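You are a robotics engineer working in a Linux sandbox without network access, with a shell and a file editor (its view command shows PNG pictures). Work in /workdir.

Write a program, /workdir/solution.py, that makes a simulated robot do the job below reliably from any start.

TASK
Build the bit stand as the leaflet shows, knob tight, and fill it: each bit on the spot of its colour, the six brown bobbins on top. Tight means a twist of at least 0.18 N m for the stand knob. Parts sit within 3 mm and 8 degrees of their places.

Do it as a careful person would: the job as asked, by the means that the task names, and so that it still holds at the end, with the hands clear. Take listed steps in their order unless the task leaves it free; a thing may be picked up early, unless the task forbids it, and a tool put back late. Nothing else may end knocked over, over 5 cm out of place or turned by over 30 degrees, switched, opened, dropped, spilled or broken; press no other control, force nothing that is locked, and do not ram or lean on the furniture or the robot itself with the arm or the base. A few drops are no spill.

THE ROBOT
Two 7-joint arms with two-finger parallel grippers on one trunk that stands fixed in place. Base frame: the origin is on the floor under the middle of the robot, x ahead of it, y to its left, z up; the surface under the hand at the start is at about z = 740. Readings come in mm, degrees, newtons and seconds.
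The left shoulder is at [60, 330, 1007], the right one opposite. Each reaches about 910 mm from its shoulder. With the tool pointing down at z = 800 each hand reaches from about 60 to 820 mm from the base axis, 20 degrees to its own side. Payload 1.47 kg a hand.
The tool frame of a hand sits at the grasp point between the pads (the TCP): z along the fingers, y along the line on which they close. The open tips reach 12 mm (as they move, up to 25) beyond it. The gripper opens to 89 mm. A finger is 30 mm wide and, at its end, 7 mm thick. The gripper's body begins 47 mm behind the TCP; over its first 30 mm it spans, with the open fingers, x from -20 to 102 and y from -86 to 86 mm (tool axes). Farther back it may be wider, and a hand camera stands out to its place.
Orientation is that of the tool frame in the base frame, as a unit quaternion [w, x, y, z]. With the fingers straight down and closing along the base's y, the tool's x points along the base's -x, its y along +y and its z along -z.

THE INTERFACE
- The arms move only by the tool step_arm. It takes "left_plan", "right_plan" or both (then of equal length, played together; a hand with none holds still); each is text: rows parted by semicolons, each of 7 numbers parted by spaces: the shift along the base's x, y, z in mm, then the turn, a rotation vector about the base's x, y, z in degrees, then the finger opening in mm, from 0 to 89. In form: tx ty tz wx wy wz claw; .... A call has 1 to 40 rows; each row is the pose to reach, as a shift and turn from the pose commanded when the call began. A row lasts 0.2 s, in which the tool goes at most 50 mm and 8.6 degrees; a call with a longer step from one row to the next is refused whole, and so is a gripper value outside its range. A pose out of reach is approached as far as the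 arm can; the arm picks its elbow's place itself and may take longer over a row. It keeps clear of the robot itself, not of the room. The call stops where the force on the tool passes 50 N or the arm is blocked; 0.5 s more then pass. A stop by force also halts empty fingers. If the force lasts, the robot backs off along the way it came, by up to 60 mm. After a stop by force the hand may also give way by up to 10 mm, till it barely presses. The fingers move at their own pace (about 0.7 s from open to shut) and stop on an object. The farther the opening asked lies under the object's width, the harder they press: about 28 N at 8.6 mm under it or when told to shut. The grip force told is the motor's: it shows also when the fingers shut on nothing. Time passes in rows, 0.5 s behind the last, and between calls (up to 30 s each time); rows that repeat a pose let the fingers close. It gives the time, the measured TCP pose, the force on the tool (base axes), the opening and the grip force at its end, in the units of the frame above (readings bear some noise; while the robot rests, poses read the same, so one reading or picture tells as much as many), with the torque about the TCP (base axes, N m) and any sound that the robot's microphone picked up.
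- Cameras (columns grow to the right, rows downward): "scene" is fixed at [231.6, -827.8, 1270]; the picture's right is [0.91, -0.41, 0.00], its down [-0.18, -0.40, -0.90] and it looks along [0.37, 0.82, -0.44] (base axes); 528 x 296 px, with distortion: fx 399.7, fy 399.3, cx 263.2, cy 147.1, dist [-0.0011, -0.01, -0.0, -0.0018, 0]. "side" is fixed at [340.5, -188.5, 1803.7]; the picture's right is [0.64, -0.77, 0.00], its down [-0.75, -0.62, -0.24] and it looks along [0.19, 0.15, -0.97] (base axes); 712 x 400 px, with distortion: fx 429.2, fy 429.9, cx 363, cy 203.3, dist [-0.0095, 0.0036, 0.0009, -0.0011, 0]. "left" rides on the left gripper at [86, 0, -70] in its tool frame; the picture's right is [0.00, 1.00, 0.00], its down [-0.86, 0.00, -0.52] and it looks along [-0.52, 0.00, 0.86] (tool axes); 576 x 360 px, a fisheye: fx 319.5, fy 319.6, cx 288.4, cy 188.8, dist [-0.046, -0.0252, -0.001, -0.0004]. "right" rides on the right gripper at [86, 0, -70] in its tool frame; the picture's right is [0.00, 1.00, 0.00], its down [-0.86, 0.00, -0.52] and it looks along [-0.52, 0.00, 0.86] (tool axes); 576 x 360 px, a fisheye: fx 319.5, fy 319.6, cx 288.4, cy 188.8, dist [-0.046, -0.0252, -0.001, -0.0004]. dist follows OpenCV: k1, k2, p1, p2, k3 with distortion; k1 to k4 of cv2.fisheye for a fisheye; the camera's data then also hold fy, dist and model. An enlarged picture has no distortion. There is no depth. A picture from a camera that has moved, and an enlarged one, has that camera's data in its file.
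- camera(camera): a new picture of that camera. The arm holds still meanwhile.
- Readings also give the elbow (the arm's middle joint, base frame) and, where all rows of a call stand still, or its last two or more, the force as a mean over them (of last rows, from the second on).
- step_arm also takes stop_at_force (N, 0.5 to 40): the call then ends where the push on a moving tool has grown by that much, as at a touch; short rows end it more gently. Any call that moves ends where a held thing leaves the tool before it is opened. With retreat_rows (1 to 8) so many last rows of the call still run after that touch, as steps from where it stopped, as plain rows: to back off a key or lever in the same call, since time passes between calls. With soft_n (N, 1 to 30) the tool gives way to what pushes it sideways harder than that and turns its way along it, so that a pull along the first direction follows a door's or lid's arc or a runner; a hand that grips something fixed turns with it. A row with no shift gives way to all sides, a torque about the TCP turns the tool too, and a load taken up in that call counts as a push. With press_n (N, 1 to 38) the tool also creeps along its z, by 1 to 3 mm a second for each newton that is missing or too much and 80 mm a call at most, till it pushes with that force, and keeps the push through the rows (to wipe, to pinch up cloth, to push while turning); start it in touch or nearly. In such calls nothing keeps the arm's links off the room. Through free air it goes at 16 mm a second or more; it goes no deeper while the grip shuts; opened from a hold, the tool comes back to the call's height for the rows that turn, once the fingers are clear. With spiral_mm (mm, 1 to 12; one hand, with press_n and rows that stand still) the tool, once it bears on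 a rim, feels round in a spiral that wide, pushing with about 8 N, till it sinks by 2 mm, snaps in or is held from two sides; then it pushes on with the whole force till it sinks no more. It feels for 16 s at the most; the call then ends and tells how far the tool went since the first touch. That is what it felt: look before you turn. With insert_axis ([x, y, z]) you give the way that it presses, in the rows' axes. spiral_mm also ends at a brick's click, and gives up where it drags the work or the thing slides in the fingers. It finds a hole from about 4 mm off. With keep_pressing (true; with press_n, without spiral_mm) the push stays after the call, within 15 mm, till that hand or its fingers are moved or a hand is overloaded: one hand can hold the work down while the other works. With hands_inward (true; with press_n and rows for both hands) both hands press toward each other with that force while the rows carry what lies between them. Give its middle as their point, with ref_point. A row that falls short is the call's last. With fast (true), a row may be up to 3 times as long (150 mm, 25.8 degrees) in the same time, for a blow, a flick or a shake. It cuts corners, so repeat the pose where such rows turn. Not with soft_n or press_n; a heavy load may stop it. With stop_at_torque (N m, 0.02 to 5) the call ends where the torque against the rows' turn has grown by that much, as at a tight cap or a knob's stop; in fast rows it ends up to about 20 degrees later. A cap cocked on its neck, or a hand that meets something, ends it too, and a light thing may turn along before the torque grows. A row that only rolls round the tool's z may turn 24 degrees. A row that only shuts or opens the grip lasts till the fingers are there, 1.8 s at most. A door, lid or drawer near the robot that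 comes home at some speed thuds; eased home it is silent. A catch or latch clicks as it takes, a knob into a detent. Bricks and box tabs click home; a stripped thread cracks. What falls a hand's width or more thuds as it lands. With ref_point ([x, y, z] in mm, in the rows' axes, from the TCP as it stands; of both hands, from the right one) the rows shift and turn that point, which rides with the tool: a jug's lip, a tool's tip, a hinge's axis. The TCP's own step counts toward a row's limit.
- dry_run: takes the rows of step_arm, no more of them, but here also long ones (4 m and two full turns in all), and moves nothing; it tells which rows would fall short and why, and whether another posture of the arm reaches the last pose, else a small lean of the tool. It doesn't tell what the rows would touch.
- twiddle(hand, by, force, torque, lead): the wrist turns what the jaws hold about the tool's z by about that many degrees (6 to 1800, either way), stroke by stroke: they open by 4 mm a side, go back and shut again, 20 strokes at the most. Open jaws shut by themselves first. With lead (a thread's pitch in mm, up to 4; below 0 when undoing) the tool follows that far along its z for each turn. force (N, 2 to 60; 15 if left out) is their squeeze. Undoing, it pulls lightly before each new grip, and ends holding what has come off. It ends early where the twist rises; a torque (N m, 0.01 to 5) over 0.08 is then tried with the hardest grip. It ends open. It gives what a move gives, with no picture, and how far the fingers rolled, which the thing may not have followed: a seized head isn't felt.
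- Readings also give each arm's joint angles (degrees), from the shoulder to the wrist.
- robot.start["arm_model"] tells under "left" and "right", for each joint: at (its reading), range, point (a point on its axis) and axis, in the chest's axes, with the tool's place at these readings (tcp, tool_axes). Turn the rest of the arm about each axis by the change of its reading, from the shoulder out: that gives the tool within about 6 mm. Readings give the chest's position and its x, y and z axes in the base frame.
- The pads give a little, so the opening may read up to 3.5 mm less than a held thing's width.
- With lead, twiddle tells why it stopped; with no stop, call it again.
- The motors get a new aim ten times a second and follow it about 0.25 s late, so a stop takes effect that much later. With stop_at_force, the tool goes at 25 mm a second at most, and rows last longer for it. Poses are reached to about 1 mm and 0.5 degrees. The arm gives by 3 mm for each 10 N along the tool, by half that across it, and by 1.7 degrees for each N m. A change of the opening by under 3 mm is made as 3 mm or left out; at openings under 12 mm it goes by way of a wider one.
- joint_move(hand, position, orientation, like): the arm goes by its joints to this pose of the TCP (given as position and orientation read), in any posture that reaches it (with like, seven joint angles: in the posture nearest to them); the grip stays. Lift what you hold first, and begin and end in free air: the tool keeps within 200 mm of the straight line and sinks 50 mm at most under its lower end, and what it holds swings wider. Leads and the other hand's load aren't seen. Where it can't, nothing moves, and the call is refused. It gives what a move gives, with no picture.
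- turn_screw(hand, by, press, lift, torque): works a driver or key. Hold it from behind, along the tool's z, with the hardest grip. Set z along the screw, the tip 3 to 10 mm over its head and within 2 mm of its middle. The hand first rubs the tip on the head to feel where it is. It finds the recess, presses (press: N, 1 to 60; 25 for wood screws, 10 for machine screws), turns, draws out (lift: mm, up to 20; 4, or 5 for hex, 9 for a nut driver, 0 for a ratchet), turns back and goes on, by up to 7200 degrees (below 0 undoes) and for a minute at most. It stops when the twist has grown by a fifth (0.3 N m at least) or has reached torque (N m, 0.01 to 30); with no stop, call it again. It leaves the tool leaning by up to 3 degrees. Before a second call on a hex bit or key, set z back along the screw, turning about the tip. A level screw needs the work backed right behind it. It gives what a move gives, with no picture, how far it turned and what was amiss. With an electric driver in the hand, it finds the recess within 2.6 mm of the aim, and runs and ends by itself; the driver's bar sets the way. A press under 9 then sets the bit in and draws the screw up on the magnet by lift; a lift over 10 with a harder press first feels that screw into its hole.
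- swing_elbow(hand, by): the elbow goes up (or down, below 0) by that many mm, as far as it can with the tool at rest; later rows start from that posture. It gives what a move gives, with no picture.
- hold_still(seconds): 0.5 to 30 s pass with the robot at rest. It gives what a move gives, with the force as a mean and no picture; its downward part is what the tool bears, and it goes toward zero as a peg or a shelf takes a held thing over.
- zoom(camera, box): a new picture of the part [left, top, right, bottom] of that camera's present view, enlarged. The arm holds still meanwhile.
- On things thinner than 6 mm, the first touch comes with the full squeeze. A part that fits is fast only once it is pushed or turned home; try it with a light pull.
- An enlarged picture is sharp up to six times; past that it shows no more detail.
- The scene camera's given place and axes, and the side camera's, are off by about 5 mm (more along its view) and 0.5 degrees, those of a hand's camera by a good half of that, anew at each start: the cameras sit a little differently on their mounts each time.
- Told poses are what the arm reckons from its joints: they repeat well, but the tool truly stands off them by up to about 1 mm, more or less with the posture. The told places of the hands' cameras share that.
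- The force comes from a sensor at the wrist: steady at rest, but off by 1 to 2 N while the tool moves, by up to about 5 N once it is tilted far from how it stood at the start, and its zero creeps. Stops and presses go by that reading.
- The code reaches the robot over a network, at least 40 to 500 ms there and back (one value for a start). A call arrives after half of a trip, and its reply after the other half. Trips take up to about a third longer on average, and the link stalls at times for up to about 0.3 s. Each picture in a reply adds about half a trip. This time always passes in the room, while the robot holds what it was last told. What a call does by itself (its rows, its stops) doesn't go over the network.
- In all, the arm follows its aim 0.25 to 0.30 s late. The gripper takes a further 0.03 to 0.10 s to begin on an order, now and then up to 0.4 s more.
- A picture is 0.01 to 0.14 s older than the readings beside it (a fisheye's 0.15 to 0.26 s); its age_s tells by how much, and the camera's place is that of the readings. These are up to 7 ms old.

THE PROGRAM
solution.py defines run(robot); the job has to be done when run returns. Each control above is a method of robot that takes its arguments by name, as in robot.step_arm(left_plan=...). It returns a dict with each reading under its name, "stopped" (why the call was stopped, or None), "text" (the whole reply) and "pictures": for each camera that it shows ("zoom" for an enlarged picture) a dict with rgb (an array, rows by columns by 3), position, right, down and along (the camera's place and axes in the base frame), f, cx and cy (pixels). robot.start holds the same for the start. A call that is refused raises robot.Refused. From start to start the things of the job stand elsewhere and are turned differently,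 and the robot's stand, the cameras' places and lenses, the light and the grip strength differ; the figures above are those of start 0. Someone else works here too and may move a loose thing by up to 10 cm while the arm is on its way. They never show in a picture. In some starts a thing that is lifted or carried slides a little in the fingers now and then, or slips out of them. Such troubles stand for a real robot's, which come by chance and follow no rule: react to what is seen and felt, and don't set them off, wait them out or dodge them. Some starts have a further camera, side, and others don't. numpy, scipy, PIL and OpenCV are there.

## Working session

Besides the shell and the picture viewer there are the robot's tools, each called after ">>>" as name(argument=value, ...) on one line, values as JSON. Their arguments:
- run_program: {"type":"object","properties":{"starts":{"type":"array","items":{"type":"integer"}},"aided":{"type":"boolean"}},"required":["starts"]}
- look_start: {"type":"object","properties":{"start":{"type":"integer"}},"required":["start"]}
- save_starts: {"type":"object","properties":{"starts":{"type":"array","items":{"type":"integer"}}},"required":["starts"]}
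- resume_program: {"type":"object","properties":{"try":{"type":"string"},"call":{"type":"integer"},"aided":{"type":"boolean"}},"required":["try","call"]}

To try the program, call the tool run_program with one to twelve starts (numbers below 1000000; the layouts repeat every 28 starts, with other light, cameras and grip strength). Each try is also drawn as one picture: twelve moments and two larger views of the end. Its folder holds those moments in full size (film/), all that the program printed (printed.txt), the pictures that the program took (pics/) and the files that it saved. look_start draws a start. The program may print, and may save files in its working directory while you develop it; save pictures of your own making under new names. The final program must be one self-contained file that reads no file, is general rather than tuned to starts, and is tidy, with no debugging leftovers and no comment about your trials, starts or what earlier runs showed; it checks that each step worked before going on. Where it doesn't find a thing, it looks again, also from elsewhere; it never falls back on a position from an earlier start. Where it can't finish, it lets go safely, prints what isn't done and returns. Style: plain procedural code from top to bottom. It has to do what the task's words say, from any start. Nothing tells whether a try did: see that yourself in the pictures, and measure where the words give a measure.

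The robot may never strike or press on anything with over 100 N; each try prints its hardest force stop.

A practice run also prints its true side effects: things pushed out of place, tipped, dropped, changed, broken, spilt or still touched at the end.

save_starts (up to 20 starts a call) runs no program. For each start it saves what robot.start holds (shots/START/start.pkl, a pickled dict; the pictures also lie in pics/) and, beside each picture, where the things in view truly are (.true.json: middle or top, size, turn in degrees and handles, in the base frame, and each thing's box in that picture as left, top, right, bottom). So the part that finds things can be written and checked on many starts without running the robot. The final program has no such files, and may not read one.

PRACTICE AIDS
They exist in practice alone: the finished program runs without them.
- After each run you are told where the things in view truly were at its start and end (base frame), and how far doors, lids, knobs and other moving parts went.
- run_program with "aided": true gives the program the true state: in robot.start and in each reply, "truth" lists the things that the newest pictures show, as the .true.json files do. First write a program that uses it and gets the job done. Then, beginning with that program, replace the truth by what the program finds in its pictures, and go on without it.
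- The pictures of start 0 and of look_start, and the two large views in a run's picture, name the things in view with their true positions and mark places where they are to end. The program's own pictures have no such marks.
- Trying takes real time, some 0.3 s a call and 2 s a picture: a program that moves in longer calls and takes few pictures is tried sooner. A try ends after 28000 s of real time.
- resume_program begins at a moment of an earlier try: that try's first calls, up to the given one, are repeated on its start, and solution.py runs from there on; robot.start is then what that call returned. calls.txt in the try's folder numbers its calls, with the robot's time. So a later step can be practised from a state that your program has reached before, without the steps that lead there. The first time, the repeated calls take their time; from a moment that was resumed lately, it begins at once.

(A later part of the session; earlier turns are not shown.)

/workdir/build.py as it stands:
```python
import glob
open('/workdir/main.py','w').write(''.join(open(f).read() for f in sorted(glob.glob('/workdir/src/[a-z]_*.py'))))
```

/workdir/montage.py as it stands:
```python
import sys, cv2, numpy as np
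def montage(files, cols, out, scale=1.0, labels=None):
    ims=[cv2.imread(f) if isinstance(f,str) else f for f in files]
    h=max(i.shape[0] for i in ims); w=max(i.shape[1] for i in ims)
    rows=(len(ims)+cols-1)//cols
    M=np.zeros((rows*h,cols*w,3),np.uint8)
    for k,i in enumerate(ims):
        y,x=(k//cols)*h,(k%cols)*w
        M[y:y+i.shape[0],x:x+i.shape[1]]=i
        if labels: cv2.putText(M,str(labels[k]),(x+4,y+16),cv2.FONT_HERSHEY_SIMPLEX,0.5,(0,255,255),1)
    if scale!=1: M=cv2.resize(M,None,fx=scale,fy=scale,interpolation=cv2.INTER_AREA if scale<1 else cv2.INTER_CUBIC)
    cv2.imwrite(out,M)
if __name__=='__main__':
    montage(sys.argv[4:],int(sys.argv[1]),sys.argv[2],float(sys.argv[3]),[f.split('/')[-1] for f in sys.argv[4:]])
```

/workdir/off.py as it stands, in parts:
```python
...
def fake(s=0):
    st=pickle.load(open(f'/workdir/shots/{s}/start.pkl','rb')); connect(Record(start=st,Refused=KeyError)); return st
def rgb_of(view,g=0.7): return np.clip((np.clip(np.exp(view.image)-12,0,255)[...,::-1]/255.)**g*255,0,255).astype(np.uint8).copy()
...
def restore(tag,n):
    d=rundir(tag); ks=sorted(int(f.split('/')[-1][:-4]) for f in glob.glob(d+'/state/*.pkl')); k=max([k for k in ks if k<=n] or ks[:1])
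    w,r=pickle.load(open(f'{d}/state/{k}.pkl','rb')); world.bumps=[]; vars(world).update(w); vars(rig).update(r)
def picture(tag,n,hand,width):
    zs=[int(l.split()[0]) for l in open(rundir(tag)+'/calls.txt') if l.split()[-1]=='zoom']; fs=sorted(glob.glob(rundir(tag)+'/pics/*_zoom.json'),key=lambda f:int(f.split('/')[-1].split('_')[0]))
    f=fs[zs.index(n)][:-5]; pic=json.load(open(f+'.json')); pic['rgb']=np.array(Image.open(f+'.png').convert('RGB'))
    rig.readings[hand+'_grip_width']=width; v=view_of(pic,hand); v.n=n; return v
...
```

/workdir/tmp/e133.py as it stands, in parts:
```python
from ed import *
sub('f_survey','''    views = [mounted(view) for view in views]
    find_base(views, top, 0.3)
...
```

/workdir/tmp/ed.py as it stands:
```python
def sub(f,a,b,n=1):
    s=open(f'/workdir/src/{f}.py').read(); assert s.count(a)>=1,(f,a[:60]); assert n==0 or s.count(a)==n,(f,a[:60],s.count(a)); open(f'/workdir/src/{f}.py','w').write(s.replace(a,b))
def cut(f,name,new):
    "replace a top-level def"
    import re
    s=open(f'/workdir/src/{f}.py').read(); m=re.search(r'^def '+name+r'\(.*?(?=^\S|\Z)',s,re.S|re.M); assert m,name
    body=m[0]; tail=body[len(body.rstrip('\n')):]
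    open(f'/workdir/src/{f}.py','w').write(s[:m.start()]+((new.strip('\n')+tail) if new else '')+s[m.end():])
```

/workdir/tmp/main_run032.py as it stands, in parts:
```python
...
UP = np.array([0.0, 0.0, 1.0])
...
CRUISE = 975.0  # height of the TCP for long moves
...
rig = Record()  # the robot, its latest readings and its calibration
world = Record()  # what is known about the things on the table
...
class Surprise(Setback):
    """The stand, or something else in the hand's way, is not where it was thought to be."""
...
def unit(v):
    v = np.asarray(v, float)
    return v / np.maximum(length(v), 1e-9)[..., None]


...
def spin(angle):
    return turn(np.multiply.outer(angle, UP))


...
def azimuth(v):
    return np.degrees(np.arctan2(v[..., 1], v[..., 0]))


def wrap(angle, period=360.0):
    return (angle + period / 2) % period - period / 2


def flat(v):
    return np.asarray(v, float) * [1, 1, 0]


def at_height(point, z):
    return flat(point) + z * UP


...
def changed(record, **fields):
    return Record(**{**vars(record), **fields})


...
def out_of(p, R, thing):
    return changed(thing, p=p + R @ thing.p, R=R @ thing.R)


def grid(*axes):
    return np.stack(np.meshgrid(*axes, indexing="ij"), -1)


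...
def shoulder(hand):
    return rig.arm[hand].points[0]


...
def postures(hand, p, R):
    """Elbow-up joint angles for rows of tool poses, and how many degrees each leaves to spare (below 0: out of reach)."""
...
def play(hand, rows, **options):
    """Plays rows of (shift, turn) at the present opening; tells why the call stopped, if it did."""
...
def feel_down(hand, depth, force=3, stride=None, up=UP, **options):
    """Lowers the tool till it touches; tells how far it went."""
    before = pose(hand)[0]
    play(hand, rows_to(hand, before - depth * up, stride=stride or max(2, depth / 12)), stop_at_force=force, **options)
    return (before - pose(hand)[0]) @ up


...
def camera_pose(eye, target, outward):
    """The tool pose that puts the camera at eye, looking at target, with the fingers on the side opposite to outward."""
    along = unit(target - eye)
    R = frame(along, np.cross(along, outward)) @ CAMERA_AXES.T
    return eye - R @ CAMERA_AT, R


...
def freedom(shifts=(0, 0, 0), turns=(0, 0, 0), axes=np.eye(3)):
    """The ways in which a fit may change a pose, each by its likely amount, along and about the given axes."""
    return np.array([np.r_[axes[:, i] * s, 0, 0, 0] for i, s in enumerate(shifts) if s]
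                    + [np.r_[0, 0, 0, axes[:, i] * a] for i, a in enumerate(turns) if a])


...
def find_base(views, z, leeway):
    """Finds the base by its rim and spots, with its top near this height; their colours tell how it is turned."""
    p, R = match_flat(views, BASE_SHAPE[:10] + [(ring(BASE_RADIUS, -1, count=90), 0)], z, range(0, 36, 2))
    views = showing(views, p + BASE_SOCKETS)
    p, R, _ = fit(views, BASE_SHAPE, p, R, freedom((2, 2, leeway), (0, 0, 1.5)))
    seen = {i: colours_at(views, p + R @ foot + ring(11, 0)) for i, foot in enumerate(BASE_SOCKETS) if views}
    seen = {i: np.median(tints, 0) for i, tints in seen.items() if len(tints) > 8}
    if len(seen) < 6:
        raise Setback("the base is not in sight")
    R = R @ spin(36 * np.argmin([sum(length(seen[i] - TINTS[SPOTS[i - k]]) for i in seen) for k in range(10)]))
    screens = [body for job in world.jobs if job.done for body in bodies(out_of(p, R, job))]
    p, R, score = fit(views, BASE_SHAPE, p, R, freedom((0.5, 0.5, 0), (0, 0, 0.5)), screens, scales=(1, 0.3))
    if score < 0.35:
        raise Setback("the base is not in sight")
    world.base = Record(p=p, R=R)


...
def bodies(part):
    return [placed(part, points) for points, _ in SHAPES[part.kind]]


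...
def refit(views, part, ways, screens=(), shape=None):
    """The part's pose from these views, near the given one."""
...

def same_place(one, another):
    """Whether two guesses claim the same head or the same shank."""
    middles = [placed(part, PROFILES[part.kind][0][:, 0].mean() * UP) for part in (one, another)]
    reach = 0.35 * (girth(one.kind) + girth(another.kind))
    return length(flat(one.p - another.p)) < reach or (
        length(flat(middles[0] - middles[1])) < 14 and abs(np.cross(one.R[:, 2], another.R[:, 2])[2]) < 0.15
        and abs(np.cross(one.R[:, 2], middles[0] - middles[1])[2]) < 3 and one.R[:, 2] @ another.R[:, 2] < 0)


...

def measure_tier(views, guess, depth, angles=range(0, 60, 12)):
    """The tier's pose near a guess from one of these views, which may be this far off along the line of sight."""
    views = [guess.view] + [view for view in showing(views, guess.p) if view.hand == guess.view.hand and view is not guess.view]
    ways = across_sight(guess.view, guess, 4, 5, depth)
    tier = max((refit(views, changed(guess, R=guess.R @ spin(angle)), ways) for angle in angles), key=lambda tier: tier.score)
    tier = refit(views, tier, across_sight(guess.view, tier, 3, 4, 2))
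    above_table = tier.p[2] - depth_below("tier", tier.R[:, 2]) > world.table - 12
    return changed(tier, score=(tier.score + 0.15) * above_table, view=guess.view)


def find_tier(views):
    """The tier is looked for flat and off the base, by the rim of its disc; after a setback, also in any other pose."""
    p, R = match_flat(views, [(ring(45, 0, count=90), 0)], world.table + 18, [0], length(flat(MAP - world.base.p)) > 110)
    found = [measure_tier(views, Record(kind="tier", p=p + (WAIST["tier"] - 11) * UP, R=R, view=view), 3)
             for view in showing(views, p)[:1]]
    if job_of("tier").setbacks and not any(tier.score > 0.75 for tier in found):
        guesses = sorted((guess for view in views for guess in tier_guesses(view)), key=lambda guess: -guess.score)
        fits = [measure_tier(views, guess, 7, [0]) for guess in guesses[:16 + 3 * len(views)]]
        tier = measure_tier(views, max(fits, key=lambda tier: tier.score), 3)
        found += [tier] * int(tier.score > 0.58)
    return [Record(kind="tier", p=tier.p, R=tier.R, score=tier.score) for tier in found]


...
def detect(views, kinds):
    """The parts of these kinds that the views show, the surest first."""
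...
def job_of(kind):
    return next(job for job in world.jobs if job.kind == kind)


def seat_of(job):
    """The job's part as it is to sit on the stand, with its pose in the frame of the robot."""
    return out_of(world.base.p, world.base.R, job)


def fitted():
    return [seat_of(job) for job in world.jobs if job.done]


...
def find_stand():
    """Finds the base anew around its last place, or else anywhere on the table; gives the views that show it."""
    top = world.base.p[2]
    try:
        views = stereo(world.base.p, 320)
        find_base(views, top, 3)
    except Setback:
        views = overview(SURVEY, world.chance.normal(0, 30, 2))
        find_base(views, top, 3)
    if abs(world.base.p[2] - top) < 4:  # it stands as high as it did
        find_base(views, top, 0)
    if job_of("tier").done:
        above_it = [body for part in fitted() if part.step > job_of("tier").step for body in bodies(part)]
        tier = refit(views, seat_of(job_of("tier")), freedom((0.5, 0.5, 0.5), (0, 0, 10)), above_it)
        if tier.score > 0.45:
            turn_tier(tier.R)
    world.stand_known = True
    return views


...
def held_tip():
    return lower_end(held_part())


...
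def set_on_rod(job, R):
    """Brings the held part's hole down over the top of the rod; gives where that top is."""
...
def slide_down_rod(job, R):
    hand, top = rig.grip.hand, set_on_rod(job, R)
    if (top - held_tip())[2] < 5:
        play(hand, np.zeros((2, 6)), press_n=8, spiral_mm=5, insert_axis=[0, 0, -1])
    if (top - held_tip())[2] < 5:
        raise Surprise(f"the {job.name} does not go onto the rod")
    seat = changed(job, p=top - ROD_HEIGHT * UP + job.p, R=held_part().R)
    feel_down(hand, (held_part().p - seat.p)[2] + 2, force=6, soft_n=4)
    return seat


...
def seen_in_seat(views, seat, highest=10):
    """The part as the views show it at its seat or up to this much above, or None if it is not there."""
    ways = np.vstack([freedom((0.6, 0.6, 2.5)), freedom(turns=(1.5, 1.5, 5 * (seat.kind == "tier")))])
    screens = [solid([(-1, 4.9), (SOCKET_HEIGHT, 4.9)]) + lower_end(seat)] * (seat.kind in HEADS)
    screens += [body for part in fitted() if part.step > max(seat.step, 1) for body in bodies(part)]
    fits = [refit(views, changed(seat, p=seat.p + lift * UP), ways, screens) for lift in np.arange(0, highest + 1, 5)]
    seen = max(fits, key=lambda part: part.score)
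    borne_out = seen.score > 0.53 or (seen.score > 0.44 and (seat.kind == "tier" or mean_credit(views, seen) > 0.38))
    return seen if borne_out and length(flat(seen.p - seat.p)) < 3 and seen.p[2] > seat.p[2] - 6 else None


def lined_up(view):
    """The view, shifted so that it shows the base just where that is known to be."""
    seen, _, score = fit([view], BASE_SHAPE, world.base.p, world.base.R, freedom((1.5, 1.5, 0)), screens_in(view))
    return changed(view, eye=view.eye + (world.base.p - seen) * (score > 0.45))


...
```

```bash
cd /workdir/tmp && cat > e135.py <<'E'
from ed import *
sub('e_scene','''def same_place(one, another):''','''def turns_of(part):
    """The tier at turns that cover all ways in which its sockets can stand; any other part as it is."""
    return [changed(part, R=part.R @ spin(angle)) for angle in (range(0, 60, 12) if part.kind == "tier" else [0])]


def best_of(parts):
    return max(parts, key=lambda part: part.score)


def same_place(one, another):''')
sub('e_scene','''def measure_tier(views, guess, depth, angles=range(0, 60, 12)):''','''def measure_tier(views, guess, depth, any_turn=True):''')
sub('e_scene','''    tier = max((refit(views, changed(guess, R=guess.R @ spin(angle)), ways) for angle in angles), key=lambda tier: tier.score)
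''','''    tier = best_of(refit(views, turned, ways) for turned in (turns_of(guess) if any_turn else [guess]))
''')
sub('e_scene','measure_tier(views, guess, 7, [0])','measure_tier(views, guess, 7, any_turn=False)')
sub('e_scene','measure_tier(views, max(fits, key=lambda tier: tier.score), 3)','measure_tier(views, best_of(fits), 3)')
sub('f_survey','''        tier = refit(views, seat_of(job_of("tier")), freedom((0.5, 0.5, 0.5), (0, 0, 10)), above_it)
''','''        ways = freedom((0.5, 0.5, 0.5), (0, 0, 5))
        tier = best_of(refit(views, turned, ways, above_it) for turned in turns_of(seat_of(job_of("tier"))))
''')
sub('h_act','''    fits = [refit(views, changed(seat, p=seat.p + lift * UP), ways, screens) for lift in np.arange(0, highest + 1, 5)]
    seen = max(fits, key=lambda part: part.score)
''','''    seen = best_of(refit(views, changed(turned, p=seat.p + lift * UP), ways, screens)
                   for turned in turns_of(seat) for lift in np.arange(0, highest + 1, 5))
''')
sub('h_act','''    if score < 0.35:
        raise Surprise("the stand is not where it was")
    base = out_of(''','''    if score < 0.48:
        raise Surprise("the stand is not where it was")
    base = out_of(''')
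sub('h_act','''    hand, top = rig.grip.hand, set_on_rod(job, R)
    if (top - held_tip())[2] < 5:
        play(hand, np.zeros((2, 6)), press_n=8, spiral_mm=5, insert_axis=[0, 0, -1])
    if (top - held_tip())[2] < 5:
        raise Surprise(f"the {job.name} does not go onto the rod")
''','''    """Eases the held part past the top of the rod, feeling round for it only if it bears firmly there, and lowers it."""
    hand, top = rig.grip.hand, set_on_rod(job, R)

    def caught():
        return (top - held_tip())[2] < 5
    for _ in range(2):
        if caught():
            feel_down(hand, 12, force=7, stride=1, soft_n=1.5)
    if caught():
        play(hand, np.zeros((2, 6)), press_n=8, spiral_mm=5, insert_axis=[0, 0, -1])
    if caught():
        raise Surprise(f"the {job.name} does not go onto the rod")
''')
E
python e135.py && cd .. && python build.py && cat > t97.py <<'E'
from off import *
fake(0)
for tag,ns,what in [('32_66',(751,754),'inspect')]:
    restore(tag,ns[0]); vs=[lined_up(picture(tag,n,'right',88.9)) for n in ns]
    job=job_of('tier'); seat=seat_of(job); t=time.time()
    s=seen_in_seat(vs,seat,68); print(s.p-seat.p,s.score,wrap(azimuth(s.R[:,0])-azimuth(seat.R[:,0]),60),time.time()-t)
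E
python t97.py; grep -n "find_stand" runs/032_start66/log.txt | head
```

```text
903:      fit find_stand n[813, 816] d[-0.17  0.04  0.32] t[ 0.  0. -2.] s0.52
973:      fit find_stand n[873, 876] d[-0.14  0.03  0.2 ] t[ 0.    0.   -1.71] s0.51
1008:      fit find_stand n[899, 902] d[-0.22  0.08  0.32] t[0.   0.   0.85] s0.53
1075:      fit find_stand n[958, 961] d[-0.2   0.04  0.43] t[ 0.    0.   -0.58] s0.51Traceback (most recent call last):
  File "/workdir/t97.py", line 6, in <module>
    s=seen_in_seat(vs,seat,68); print(s.p-seat.p,s.score,wrap(azimuth(s.R[:,0])-azimuth(seat.R[:,0]),60),time.time()-t)
  File "/workdir/main.py", line 2055, in seen_in_seat
    seen = best_of(refit(views, changed(turned, p=seat.p + lift * UP), ways, screens)
                   for turned in turns_of(seat) for lift in np.arange(0, highest + 1, 5))
  File "/workdir/main.py", line 1481, in best_of
    best = max(choices, key=lambda choice: choice[0], default=[-np.inf])
  File "/workdir/main.py", line 1481, in <lambda>
    best = max(choices, key=lambda choice: choice[0], default=[-np.inf])
                                           ~~~~~~^^^
TypeError: 'types.SimpleNamespace' object is not subscriptable
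```

```bash
cd /workdir && grep -n "surest\b" src/*.py | head; sed -i 's/best_of(/best_fit(/g' src/e_scene.py src/f_survey.py src/h_act.py && grep -n "best_fit(" src/*.py && grep -n "best_of(" src/*.py; git status 2>/dev/null | head -1; diff <(grep -n "best_of" tmp/main_run032.py | cut -d: -f2-) <(python build.py; grep -n "best_of" main.py | cut -d: -f2-); cat >> t97.py <<'E'
for ns in [(813,816),(873,876),(899,902),(958,961)]:
    restore('32_66',ns[0]); vs=[picture('32_66',n,'right',88.9) for n in ns]
    try: find_base(vs,world.base.p[2],0)
    except Exception as e: print(e)
    above_it = [body for part in fitted() if part.step > job_of("tier").step for body in bodies(part)]
    seat=seat_of(job_of('tier'))
    fs=[refit(vs,t,freedom((0.5, 0.5, 0.5), (0, 0, 5)),above_it) for t in turns_of(seat)]
    print(ns,[(round(float(wrap(azimuth(s.R[:,0])-azimuth(seat.R[:,0]),60)),1),round(s.score,2)) for s in fs])
E
python t97.py
```

```text
src/e_scene.py:394:    """The parts of these kinds that the views show, the surest first."""
src/f_survey.py:178:    """The surest guesses, as many of each kind as are neither fitted nor held."""
src/e_scene.py:307:def best_fit(parts):
src/e_scene.py:345:    tier = best_fit(refit(views, turned, ways) for turned in (turns_of(guess) if any_turn else [guess]))
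src/e_scene.py:359:        tier = measure_tier(views, best_fit(fits), 3)
src/f_survey.py:148:        tier = best_fit(refit(views, turned, ways, above_it) for turned in turns_of(seat_of(job_of("tier"))))
src/h_act.py:457:    seen = best_fit(refit(views, changed(turned, p=seat.p + lift * UP), ways, screens)
src/g_plan.py:259:def best_of(choices):
src/g_plan.py:278:    return [hand for merit, hand in hands if merit > max(hands)[0] - 1.5], best_of(choices)
src/g_plan.py:304:    return best_of(rated)
src/g_plan.py:361:        if rank >= 8 and best_of(choices):
src/g_plan.py:378:    return best_of(choices)
[-0.26 -0.03  0.53] 0.7006571292877197 -18.02685487447559 6.929153680801392
(813, 816) [(-2.7, 0.45), (4.6, 0.43), (25.3, 0.44), (-17.0, 0.63), (-16.9, 0.63)]
(873, 876) [(-1.8, 0.49), (7.7, 0.45), (25.8, 0.45), (-15.0, 0.68), (-14.9, 0.68)]
(899, 902) [(-0.9, 0.53), (13.2, 0.51), (25.7, 0.52), (-14.9, 0.77), (-14.9, 0.77)]
(958, 961) [(-0.9, 0.52), (9.7, 0.49), (27.4, 0.5), (-14.1, 0.75), (-14.1, 0.75)]
```

```bash
cd /workdir && grep -n "on_map" src/*.py; sed -n 1,140p src/g_plan.py
```

```text
src/e_scene.py:126:def on_map(points):
src/e_scene.py:402:                if on_map(point) and not behind_leaflet(point):


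# ---------------------------------------------------------------- what the hand must keep clear of

FINGER_BOXES = np.array([  # from and to along the tool's x, y (outward from the pad) and z
    [-16, 16, 0, 7, -15.5, 25], [-8, 8, 7, 14, -15.5, 17], [-15, 15, 2, 18, -47, -15],
    [-8, 8, 2, 31, -47, -18], [-9, 9, 2, 52, -60, -34]])
BODY_BOXES = np.array([
    [-26, 26, 0, 54, -80, -45], [-41, 41, 0, 58, -290, -78], [-56, -30, 0, 16, -120, -77],
    [73, 118, 0, 18, -106, -58], [38, 93, 0, 18, -125, -85]])
FINGER_GAP = 2.5  # on each side of a part while the hand is open
STAND_OFF = 130.0  # from which the hand comes in to hold the base
SIGHTING = 42.0  # height of a bit's tip over its socket when that is first sighted


def skin(profile, centre=(0, 0), spacing=4.0):
    """Points all over the flank of a turned body."""
    heights, radii = np.transpose(profile)
    levels = np.linspace(heights[0], heights[-1], int(np.ptp(heights) / spacing) + 2)
    radii = np.interp(levels, heights, radii)
    return np.vstack([ring(radius, z, centre, int(2 * np.pi * radius / spacing) + 2) for z, radius in zip(levels, radii)])


def posts_skin(feet):
    return np.vstack([skin([(foot[2] + 6, 4.9), (foot[2] + SOCKET_HEIGHT, 4.9)], foot, 6.5) for foot in feet])


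def slab_rim(size, spacing):
    points = grid(*(np.linspace(-side / 2, side / 2, int(side / spacing)) for side in size), [0]).reshape(-1, 3)
    return points[(np.abs(points[:, :2]) >= np.array(size) / 2).any(1)]


SKINS = {kind: [skin(profile) for profile in profiles] for kind, profiles in PROFILES.items()}
SKINS["tier"][0] = np.vstack([ring(45, -46, count=50), ring(45, -35, count=70), posts_skin(TIER_SOCKETS - 46 * UP)]
                             + [ring(radius, -35, count=radius) for radius in range(15, 42, 6)])
BASE_SKIN = np.vstack([ring(BASE_RADIUS, -1, count=140), posts_skin(BASE_SOCKETS), skin([(0, 4), (ROD_HEIGHT, 4)])])
LEAFLET_SKIN = grid(np.r_[0:40:8, 40:298:16], np.linspace(-210, 210, 61), [1]).reshape(-1, 3)


def obstacles(without=None):
    """Points on everything near the table. Beyond the mat's ends there may be clutter, except right around the part left out."""
    clutter = placed(world.mat, grid(np.arange(-260, 200, 18), np.r_[-560:-400:18, 416:580:18], [20, 42]).reshape(-1, 3))
    points = [clutter if without is None else clutter[length(flat(clutter - without.p)) > 60]]
    points += [placed(world.base, BASE_SKIN), placed(world.mat, slab_rim(MAT_SIZE, 8))]
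    points += [placed(rack, np.vstack([slab_rim(rack.size, 5), posts_skin(rack.posts)])) for rack in world.racks]
    points += [snag + ring(20, 0) for snag in world.snags]
    points += [placed(part, np.vstack(SKINS[part.kind])) for part in fitted() + loose_parts() if part is not without]
    if world.leaflet:
        points.append(placed(world.leaflet, LEAFLET_SKIN))
    return np.vstack(points)


def hand_boxes(width):
    """The hand as boxes on one side of its middle, with the fingers anywhere from open to shut on this width."""
    fingers = FINGER_BOXES + np.array([0, 0, width / 2, width / 2 + FINGER_GAP * (width > 0), 0, 0])
    return np.vstack([fingers, BODY_BOXES]).reshape(-1, 3, 2)


def ground_gap(p, R, width):
    """For rows of tool poses, how far the hand stays above the ground."""
    boxes = hand_boxes(width)
    tips = [(side * (12 + 4 * np.sin(a)), y, 21 + 4 * np.cos(a))
            for side in (-1, 1) for y in boxes[0, 1] for a in (0, 0.52, 1.05, 1.57)]
    points = np.vstack([tips] + [grid(*box).reshape(-1, 3) for box in boxes[1:]])
    points = np.vstack([points, points * [1, -1, 1]])
    points = p[:, None] + points @ R.transpose(0, 2, 1)
    gaps = points[..., 2] - world.base.p[2]
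    low = gaps < 5
    gaps[low] = points[low, 2] - ground(points[low])
    return gaps.min(1)


def way_up(R):
    """The way up in the plane of the pads, along which an open hand comes to a part and leaves."""
    return unit(UP - R[..., 1] * R[..., 2:, 1])


def air_merit(p, R, width, points):
    """For rows of tool poses, 0 to 3 by how far the hand keeps from these points on its way down; minus infinity if too near."""
    gaps, upward = np.full(len(p), 6.0), np.einsum("nij,ni->nj", R, way_up(R)) if width else R[:, 2]
    for box in hand_boxes(width):
        corners = p[:, None] + grid(box[0], [-box[1, 1], box[1, 1]], box[2]).reshape(-1, 3) @ R.transpose(0, 2, 1)
        near = points[(points > corners.min((0, 1)) - [20, 20, 6]).all(1) & (points < corners.max((0, 1)) + [20, 20, 40]).all(1)]
        rows = np.flatnonzero(gaps > 0)
        local = ((near - p[rows, None]) @ R[rows]).astype(np.float32)
        for lift in (0, 11, 22, 35):
            x, y, z = np.moveaxis(local - lift * upward[rows, None].astype(np.float32), 2, 0)
            squares = sum(np.maximum(np.abs(v - np.float32(ends.mean())) - np.float32(np.ptp(ends) / 2), 0) ** 2
                          for v, ends in zip((x, np.abs(y), z), box))
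            gaps[rows] = np.minimum(gaps[rows], np.sqrt(squares.min(1, initial=36)))
    repeats = sum((length(flat(p - there)) < 40) * np.maximum(R[:, :, 2] @ tool[:, 2] - 0.8, 0) for there, tool in world.bumps)
    return np.where(gaps > 0.6, 3 * np.sqrt(gaps / 6) - 20 * repeats, -np.inf)


def reach_merit(hand, p, R):
    """For rows of tool poses, 0 to 2 by how freely the arm gets there from cruising height; minus infinity where it cannot."""
    if len(p) == 0:
        return np.zeros(0)
    joints, spare = postures(hand, np.vstack([p, above(hand, p, R)]), np.vstack([R, R]))
    spare = spare.reshape(2, -1).min(0)
    smooth = np.abs(joints[:len(p)] - joints[len(p):]).max(1) < 75
    bent = np.minimum(np.abs(joints[:len(p), 5]), 15) / 15  # a straight wrist makes small moves unsteady
    return np.where((spare > 8) & smooth, np.minimum(spare, 25) / 25 + bent, -np.inf)


def pose_merit(hand, p, R, width, points, fall):
    """For rows of tool poses, how well the open hand fits there, if need be this much higher; and its positions then."""
    lift = np.maximum(1 - ground_gap(p, R, width), 0)
    p = p + np.outer(lift, UP)
    merit = np.where((R[:, 2, 2] < -0.35) & (lift <= fall), 0, -np.inf)
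    rows = np.flatnonzero(merit == 0)
    merit[rows] = reach_merit(hand, p[rows], R[rows])
    for rows in np.array_split(np.flatnonzero(merit >= 0), np.sum(merit >= 0) // 60 + 1):
        if len(rows):
            merit[rows] += air_merit(p[rows], R[rows], width, points)
    return merit - lift / 3, p


# ---------------------------------------------------------------- choosing grips and places
# A grip is the pose of a part in the tool's frame, and the point of the part that the pads touch. At a lean of 0 the tool
# points down the part's axis; at a lean above 0 the part's lower end points to the camera's side.

FITTING_LEANS = {"spacer": (25, 30, 35), "tier": (0, 10, 20), "knob": (0,)} | {colour: (20, 25, 30, 35) for colour in HEADS}
CARRYING_LEANS = np.arange(-165, 181, 15)
PAD_SPOTS = grid([-13, -11, -9, -6, 0, 6, 9, 11, 13], [0], [22, 21, 20, 18.5, 17, 14]).reshape(-1, 3)
FITTING_SPOTS = {"spacer": PAD_SPOTS[PAD_SPOTS[:, 0] < -5],  # the rod must pass behind the hand
                 "knob": PAD_SPOTS[PAD_SPOTS[:, 0] == 0]}  # the wrist must turn about its axis
SHANK_SPOTS = PAD_SPOTS[(np.abs(PAD_SPOTS).sum(1) < 32) & (PAD_SPOTS[:, 2] < 22)]  # a thin shank slips off the pads' corners
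SHANK_STATIONS = (-12, -19, -27)
ROLLS = np.r_[0:360:15, -7.5, 7.5, -22.5, 22.5, 172.5, 187.5, 157.5, 202.5]


def grip_of(kind, lean, spot=(-11, 0, 18.5), station=0.0):
    """The grip in which the pads' spot bears on the part this far above its waist."""
    R = turn([0, 180 + lean, 0])
    width = 2 * SHANK if station else girth(kind)
    return Record(kind=kind, p=spot - station * R[:, 2], R=R, lean=lean, touch=station * UP, width=width)


def tool_poses(p, R, grip):
```

View /workdir/start0/pics/000_side.png

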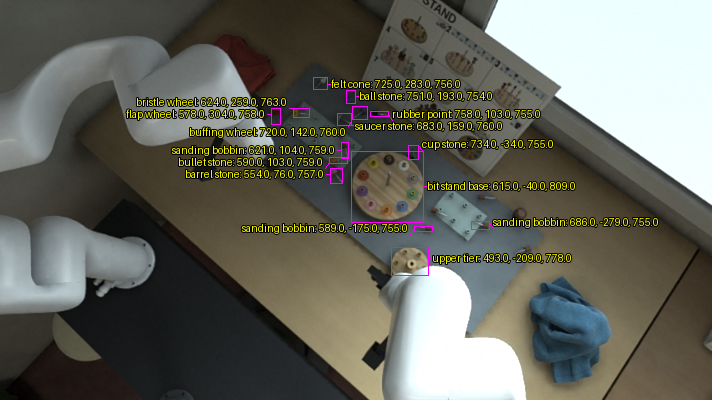

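```bash
cd /workdir && cat > t98.py <<'E'
from off import *
st=fake(0)
pic=st['pictures']['side']
for px in [(85,122),(200,215),(300,298),(400,383),(130,72),(160,30)]:
    ray=np.array([(px[0]-pic['cx'])/pic['f'],(px[1]-pic['cy'])/pic['f'],1])@np.array([pic['right'],pic['down'],pic['along']])
    e=np.array(pic['position']); print(px,e+ray*(740-e[2])/ray[2])
restore('32_58',383)
M.on_map=lambda p: (p[...,0]>150)&(np.abs(p[...,1])<700)
v=picture('32_58',383,'left',88.9)
print([(p.kind,p.p,p.R[:,2],round(p.score,2)) for p in detect([v],{'pink','red','white','black','yellow','purple','brown','knob','spacer'})])
cv2.imwrite('tmp/m.png',rgb_of(v))
t=np.array([252,442,750.])
for aside in(-70,70):
    hand='left'; outward = unit(flat(t - shoulder(hand)))
    eye = at_height(t, 1085) + aside * np.cross(UP, outward) - 25 * outward
    choices = sorted(grid([0, 50, -50, 100, -100, 160, 230], [0, 60, -60, 120, -120]).reshape(-1, 2), key=length)
    p, R = map(np.array, zip(*[camera_pose(eye - retreat * outward, t, spin(roll) @ outward) for retreat, roll in choices]))
    p[:, 2] = np.maximum(p[:, 2], CRUISE)
    print([tuple(choices[i]) for i in np.flatnonzero(postures(hand, p, R)[1] > 12)][:5])
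E
python t98.py; sed -n 140,378p src/g_plan.py
```

```text
(85, 122) [241.98 697.1  740.  ]
(200, 215) [256.93 279.05 740.  ]
(300, 298) [264.92 -53.1  740.  ]
(400, 383) [ 268.83 -358.98  740.  ]
(130, 72) [421.5  714.58 740.  ]
(160, 30) [567.11 747.18 740.  ]
[('pink', array([266.39, 436.67, 748.03]), array([ 0.93, -0.36,  0.01]), np.float64(0.79))]
[(np.int64(-50), np.int64(-60)), (np.int64(-100), np.int64(0)), (np.int64(-100), np.int64(60)), (np.int64(-100), np.int64(-60)), (np.int64(0), np.int64(-120))]
[(np.int64(0), np.int64(-60)), (np.int64(50), np.int64(-60)), (np.int64(-50), np.int64(60)), (np.int64(-50), np.int64(-60)), (np.int64(-100), np.int64(0))]
def tool_poses(p, R, grip):
    """The tool poses that hold the gripped part at rows of poses."""
    R = R @ grip.R.T
    return p - R @ grip.p, R


def grasps(hand, part, leans, stations=(0.0,), spots=PAD_SPOTS):
    """The ways to pick the part up, as (merit, grip, tool position, tool rotation); the best one for each lean and station."""
    ends = (1, -1) if part.kind == "spacer" else (1,)
    rolls = np.vstack([frame(end * part.R[:, 2], [1e-3, 2e-4, -1]) @ spin(ROLLS) for end in ends])
    others, found = obstacles(without=part), []
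    for station in stations:
        own = SKINS[part.kind][1 if station else 0] if station or part.kind == "tier" else np.empty((0, 3))
        points = np.vstack([others, placed(part, own)])
        grips = [grip_of(part.kind, lean, 17 * UP, station) for lean in leans]
        R, touch = np.vstack([rolls @ grip.R.T for grip in grips]), part.p + station * part.R[:, 2]
        reach = np.where((R[:, 2, 2] < -0.4) & (np.abs(R[:, 2, 1]) < 0.55), 0, -np.inf)
        reach[reach == 0] = reach_merit(hand, touch - R[reach == 0] @ (17 * UP), R[reach == 0])
        for lean in leans:
            rows = np.flatnonzero((np.repeat(leans, len(rolls)) == lean) & (reach >= 0))
            i, k = grid(rows, range(len(spots))).reshape(-1, 2).astype(int).T
            p = touch - np.einsum("nij,nj->ni", R[i], spots[k])
            overlap = np.minimum(np.array([15, 23.5]) - np.abs(spots[k][:, ::2]), 9)
            merit = reach[i] - np.sum(6 / overlap, 1) - 2 * np.abs(R[i, 2, 1]) - 1.5 * (station != 0)
            merit += world.chance.normal(0, world.doubt, len(i))
            rows = np.flatnonzero(ground_gap(p, R[i], grips[0].width) > 0.6)
            if len(rows):
                merit = merit[rows] + air_merit(p[rows], R[i[rows]], grips[0].width, points)
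                best = rows[merit.argmax()]
                if merit.max() > -np.inf:
                    found.append((merit.max(), grip_of(part.kind, lean, spots[k[best]], station), p[best], R[i[best]]))
    return found


def rim_grasps(hand, tier):
    """The ways to pick the tier up between a socket's top and the underside of its disc, in the same form."""
    width = TIER_SOCKETS[0, 2] + SOCKET_HEIGHT
    grips = []
    for side, socket, slant in grid([-1, 1], range(6), [-25, 0, 25]).reshape(-1, 3):
        R = turn([0, slant, 0]) @ frame([0, side, 0], -UP) @ spin(-60 * socket)
        touch = at_height(TIER_SOCKETS[socket], width / 2 - WAIST["tier"])
        grips.append(Record(kind="tier", p=12 * UP - R @ touch, R=R, touch=touch, width=width))
    p, R = map(np.array, zip(*[tool_poses(tier.p, tier.R, grip) for grip in grips]))
    merit, p = pose_merit(hand, p, R, width, obstacles(without=tier), 0)
    return [(merit[i] - 5 * abs(grips[i].p[0]) / 45, grips[i], p[i], R[i]) for i in np.flatnonzero(merit > -np.inf)]


def best_fitting(hand, job, grip, without=None):
    """The best way to hold the gripped part in its place on the stand, as (merit, tool position, tool rotation)."""
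    seat = seat_of(job)
    angles = np.arange(0, 360, 5)
    p, R = tool_poses(seat.p, seat.R @ spin(angles), grip)
    points = obstacles(without)
    merit, p = pose_merit(hand, p, R, grip.width, points, 10)
    lift = ROD_HEIGHT - SEATS[job.kind] + 20 if job.kind in SEATS else SOCKET_HEIGHT + SIGHTING
    merit -= 5 * (postures(hand, p + lift * UP, R)[1] < 3)
    if job.kind == "tier":
        merit += 2 * (angles % 60 == 0)
    if job.kind in HEADS:
        mouth = mouth_of(seat)
        high = points[points[:, 2] > mouth[2] + 5] - mouth
        sight = unit(p + R @ CAMERA_AT - mouth)
        misses = np.sqrt(np.maximum(length(high) ** 2 - np.maximum(sight @ high.T, 0) ** 2, 0)).min(1, initial=8)
        merit += 3 * (misses / 8 - 1) - 6 * (misses < 4)  # the socket is to be in sight,
        merit += 3 * np.minimum(np.abs(R[:, 1, 1]) - 0.7, 0)  # and the bit from the side as well
    return merit.max(), p[merit.argmax()], R[merit.argmax()]


def free_spots(part):
    """Some roomy spots on and before the mat, the best first, with their merits; those near the part count for more."""
    points = obstacles(without=part)
    spots = placed(world.mat, grid(np.arange(-235, 126, 30), np.arange(-270, 271, 30), [0]).reshape(-1, 3))
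    room = np.array([length(flat(points - spot)).min() for spot in spots]) - (part.kind == "tier") * 30
    free = (room > 42) & (ground(spots) < world.mat.p[2] + 1)
    spots, merit = spots[free], np.minimum(room[free], 60) / 30 - length(flat(spots[free] - part.p)) / 300
    chosen = []
    for i in np.argsort(-merit):
        if len(chosen) < 8 and all(length(spots[i] - spots[k]) > 70 for k in chosen):
            chosen.append(i)
    if not chosen:
        raise Setback("there is no free place to put a part down")
    return spots[chosen], merit[chosen]


def resting_places(part, hands):
    """Free places and poses in which the part is easy to pick up anew with one of these hands, as rows of (merit, p, R)."""
    points, (spots, merit) = obstacles(without=part), free_spots(part)
    angles = np.arange(0, 360, 20)
    attitudes = [(frame(heading(angles), UP), 30, 0)] * (part.kind != "tier")
    attitudes += [(spin(angles), FITTING_LEANS[part.kind][0], 3)] * (part.kind in SEATS)
    if part.kind == "tier":  # stood aslant on its rim, it settles on its underside
        attitudes += [(spin(angles) @ turn([0, -tilt, 0]), 0, -tilt / 15) for tilt in (30, 45)]
    places = []
    for R, lean, bonus in attitudes:
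        i, k = grid(range(len(spots)), range(len(R))).reshape(-1, 2).astype(int).T
        p = at_height(spots[i], (ground(spots[i]) + depth_below(part.kind, R[k, :, 2]))[:, None])
        grip = grip_of(part.kind, lean)
        tools = tool_poses(p, R[k] @ spin(180), grip)
        ease = np.max([pose_merit(hand, *tools, grip.width, points, 2)[0] for hand in hands], 0)
        if bonus:
            ease = np.repeat(ease.reshape(-1, len(R)).max(1), len(R))
        total = merit[i] + ease + bonus
        best = [n for n in np.argsort(-total)[:40] if total[n] > -np.inf]
        places += [(total[n], p[n], R[k[n]] @ spin(roll)) for n in best for roll in (0, 180)]
    if not places:
        raise Setback("there is no free place to put a part down")
    return tuple(map(np.array, zip(*places)))


def best_resting(hand, places, grip, without=None):
    """The best way to put the gripped part down, as (merit, tool position, tool rotation)."""
    by_rim = abs(grip.R[1, 2]) > 0.7
    grip = changed(grip, R=frame(grip.R[:, 2], -grip.p if by_rim else np.cross([0, 1, 0], grip.R[:, 2])))
    p, R = tool_poses(places[1], places[2], grip)
    merit, p = pose_merit(hand, p, R, grip.width, obstacles(without), 15)
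    merit += places[0]
    return merit.max(), p[merit.argmax()], R[merit.argmax()]


def best_of(choices):
    """Of choices that begin with their merit, the rest of the best feasible one, or None."""
    best = max(choices, key=lambda choice: choice[0], default=[-np.inf])
    return best[1:] if best[0] > -np.inf else None


def plan_fitting(part, job):
    """The hands that can fit the part, and the best grasp that serves for that as it lies, if any."""
    hands, choices = set(), []
    for hand in HANDS:
        grips = [grip_of(part.kind, lean, (-9 * (lean > 0), 0, 17)) for lean in FITTING_LEANS[part.kind]]
        merits = {grip.lean: best_fitting(hand, job, grip, part)[0] for grip in grips}
        leans = [lean for lean, merit in merits.items() if merit > -np.inf]
        if leans:
            hands.add((max(merits.values()), hand))
            choices += [(merit + best_fitting(hand, job, grip, part)[0], hand, grip, p, R)
                        for merit, grip, p, R in grasps(hand, part, leans, spots=FITTING_SPOTS.get(part.kind, PAD_SPOTS))]
    if not hands:
        raise Setback(f"no hand can reach the place of the {job.name}")
    return [hand for merit, hand in hands if merit > max(hands)[0] - 1.5], best_of(choices)


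def carrying_grasps(part, by_shank):
    """The grasps that will do to move the part, as (merit, hand, grip, tool position, tool rotation), the best first."""
    where = (SHANK_STATIONS, SHANK_SPOTS) if by_shank else ()
    tipped = part.kind == "tier" and part.R[2, 2] < 0.5
    leans = CARRYING_LEANS + world.chance.uniform(-7.5, 7.5) * (world.doubt > 0)
    choices = [(merit, hand, *rest) for hand in HANDS
               for merit, *rest in (rim_grasps(hand, part) if tipped else grasps(hand, part, leans, *where))]
    return sorted(choices, key=lambda choice: -choice[0])


def plan_shifting(part, places):
    """The best grasp for putting the part down in one of these places, if any; by a bit's shank if its head is hemmed in."""
    rated = []
    for by_shank in range(1 + (part.kind in HEADS)):
        choices = carrying_grasps(part, by_shank)
        for merit, hand, grip, p, R in choices[:20]:
            ease = best_resting(hand, places, grip, part)[0]
            if ease > -np.inf:
                rated.append((merit + ease, hand, grip, p, R))
            if len(rated) >= 8 and part.kind in HEADS:
                break
        if rated and choices and choices[0][0] > -1:
            break
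    return best_of(rated)


def shut_hand_at(points, R):
    """For rows of tool rotations, the tool positions that put the lowest place of the shut fingers on these points."""
    tips = np.vstack([points for points, _ in finger_shape(0)]) @ R.transpose(0, 2, 1)
    lowest = tips[..., 2:] < tips[..., 2:].min(1, keepdims=True) + 0.5
    return points - np.sum(tips * lowest, 1) / lowest.sum(1)


def plan_steadying(hand):
    """The tool pose from which the shut fingers can press on the base's rim, clear of the hand that turns the knob."""
    angle, lean, roll = grid(np.arange(18, 360, 36), [45, 53, 60], [0, 90, 180, 270]).reshape(-1, 3).T
    outward = heading(angle) @ world.base.R.T
    R = frame(-outward * np.tan(np.radians(lean))[:, None] - UP, UP) @ spin(roll)
    p = shut_hand_at(world.base.p + (BASE_RADIUS - 8) * outward + 6 * UP, R)
    swept = pose(other(hand))[0] + skin([(-35, 45), (15, 50), (20, 85), (40, 85), (45, 130), (130, 130), (300, 90)], spacing=12)
    merit = pose_merit(hand, p, R, 0, np.vstack([obstacles(), swept]), 0)[0] + reach_merit(hand, p - STAND_OFF * R[:, :, 2], R)
    merit += 5 * outward @ unit([-0.3, side_of(hand), 0])
    if merit.max() == -np.inf:
        raise Setback("the base cannot be held")
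    return p[merit.argmax()], R[merit.argmax()]


def ways_out(part, others):
    """The pushes that take a part's head past these points to a less crowded place, as (merit, direction, distance)."""
    floor = part.p[2] - depth_below(part.kind, part.R[:, 2])
    near = others[(others[:, 2] > floor + 3) & (others[:, 2] < floor + 40)]
    steps, found = np.arange(0, 440, 6), []
    for way in heading(azimuth(world.mat.R[:, 0]) + np.arange(0, 360, 15)):
        path = part.p + np.outer(steps, way)
        gaps = length(near[:, :2] - path[:, None, :2]) - girth(part.kind) / 2
        level = (ground(path) <= max(floor + 3, ground(part.p))) & ~behind_leaflet(path)
        passable = np.cumprod((gaps.min(1, initial=99) > gaps[0].min(initial=1) - 3.5) & level)
        crowding = 0.01 + np.sum(np.maximum(1 - gaps / 20, 0) ** 2, 1)
        relief = passable * (1 - crowding / crowding[0])
        merit = np.where(relief > 0.2, 8 * relief - steps / 50 - 8 * (relief < 0.35), -np.inf)
        if merit.max() > -np.inf:
            found.append((merit.max() + world.chance.normal(0, world.doubt), way, min(steps[merit.argmax()], 90)))
    return sorted(found, key=lambda push: -push[0])


def bite(p, R, point, way):
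    """For rows of tool poses, how far above their ends the shut fingers meet this point when they move along the way."""
    local = (point - np.outer(np.arange(70), way) - p[:, None]) @ R
    abreast = (np.abs(local[..., :2]) < [15, 7]).all(2)
    return np.where(abreast.any(1), 25 - local[range(len(p)), abreast.argmax(1), 2], -np.inf)


def plan_shove(part):
    """A stroke of the shut fingers that frees a hemmed-in part, as (hand, start, rotation, stroke)."""
    others, own, head = obstacles(without=part), placed(part, np.vstack(SKINS[part.kind])), placed(part, SKINS[part.kind][-1])
    low, high = head[:, 2].min() + 2, head[:, 2].max() - 2.5
    styles = grid([-15, 0, 20], [-50, -35, -20, 0, 20, 35, 50], range(0, 360, 90), range(-6, 7, 2))
    lean, sideways, roll, aside = styles.reshape(-1, 4).T
    choices = []
    for rank, (gain, way, distance) in enumerate(ways_out(part, others)):
        if rank >= 8 and best_of(choices):
            break
        axes = np.array([way, np.cross(UP, way)])
        R = frame(np.tan(np.radians([lean, sideways])).T @ axes - UP, way) @ spin(roll)
        behind = part.p + np.c_[((head - part.p) @ way).min() - 4 - np.where(roll % 180, 12, 18), aside] @ axes
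        p, stroke = shut_hand_at(at_height(behind, low), R), (distance + 8) * way
        for hand in HANDS:
            merit, raised = pose_merit(hand, p, R, 0, np.vstack([others, own]), high - low)
            depth = bite(raised, R, part.p, way)
            merit = np.where(depth > part.p[2] - high, merit + np.minimum(depth, 5) - 4 - np.abs(aside) / 9, -np.inf)
            for share in np.linspace(0, 1, 2 + distance // 30)[1:]:
                rows = np.flatnonzero(merit > -np.inf)
                if len(rows):
                    on_the_way = pose_merit(hand, raised[rows] + share * stroke, R[rows], 0, others, 0.5)[0]
                    merit[rows] += np.minimum(on_the_way - 4, 0) / (1 + distance // 30)
            merit -= roll % 180 == 0
            choices.append((merit.max() + gain, hand, raised[merit.argmax()], R[merit.argmax()], stroke))
    return best_of(choices)
```

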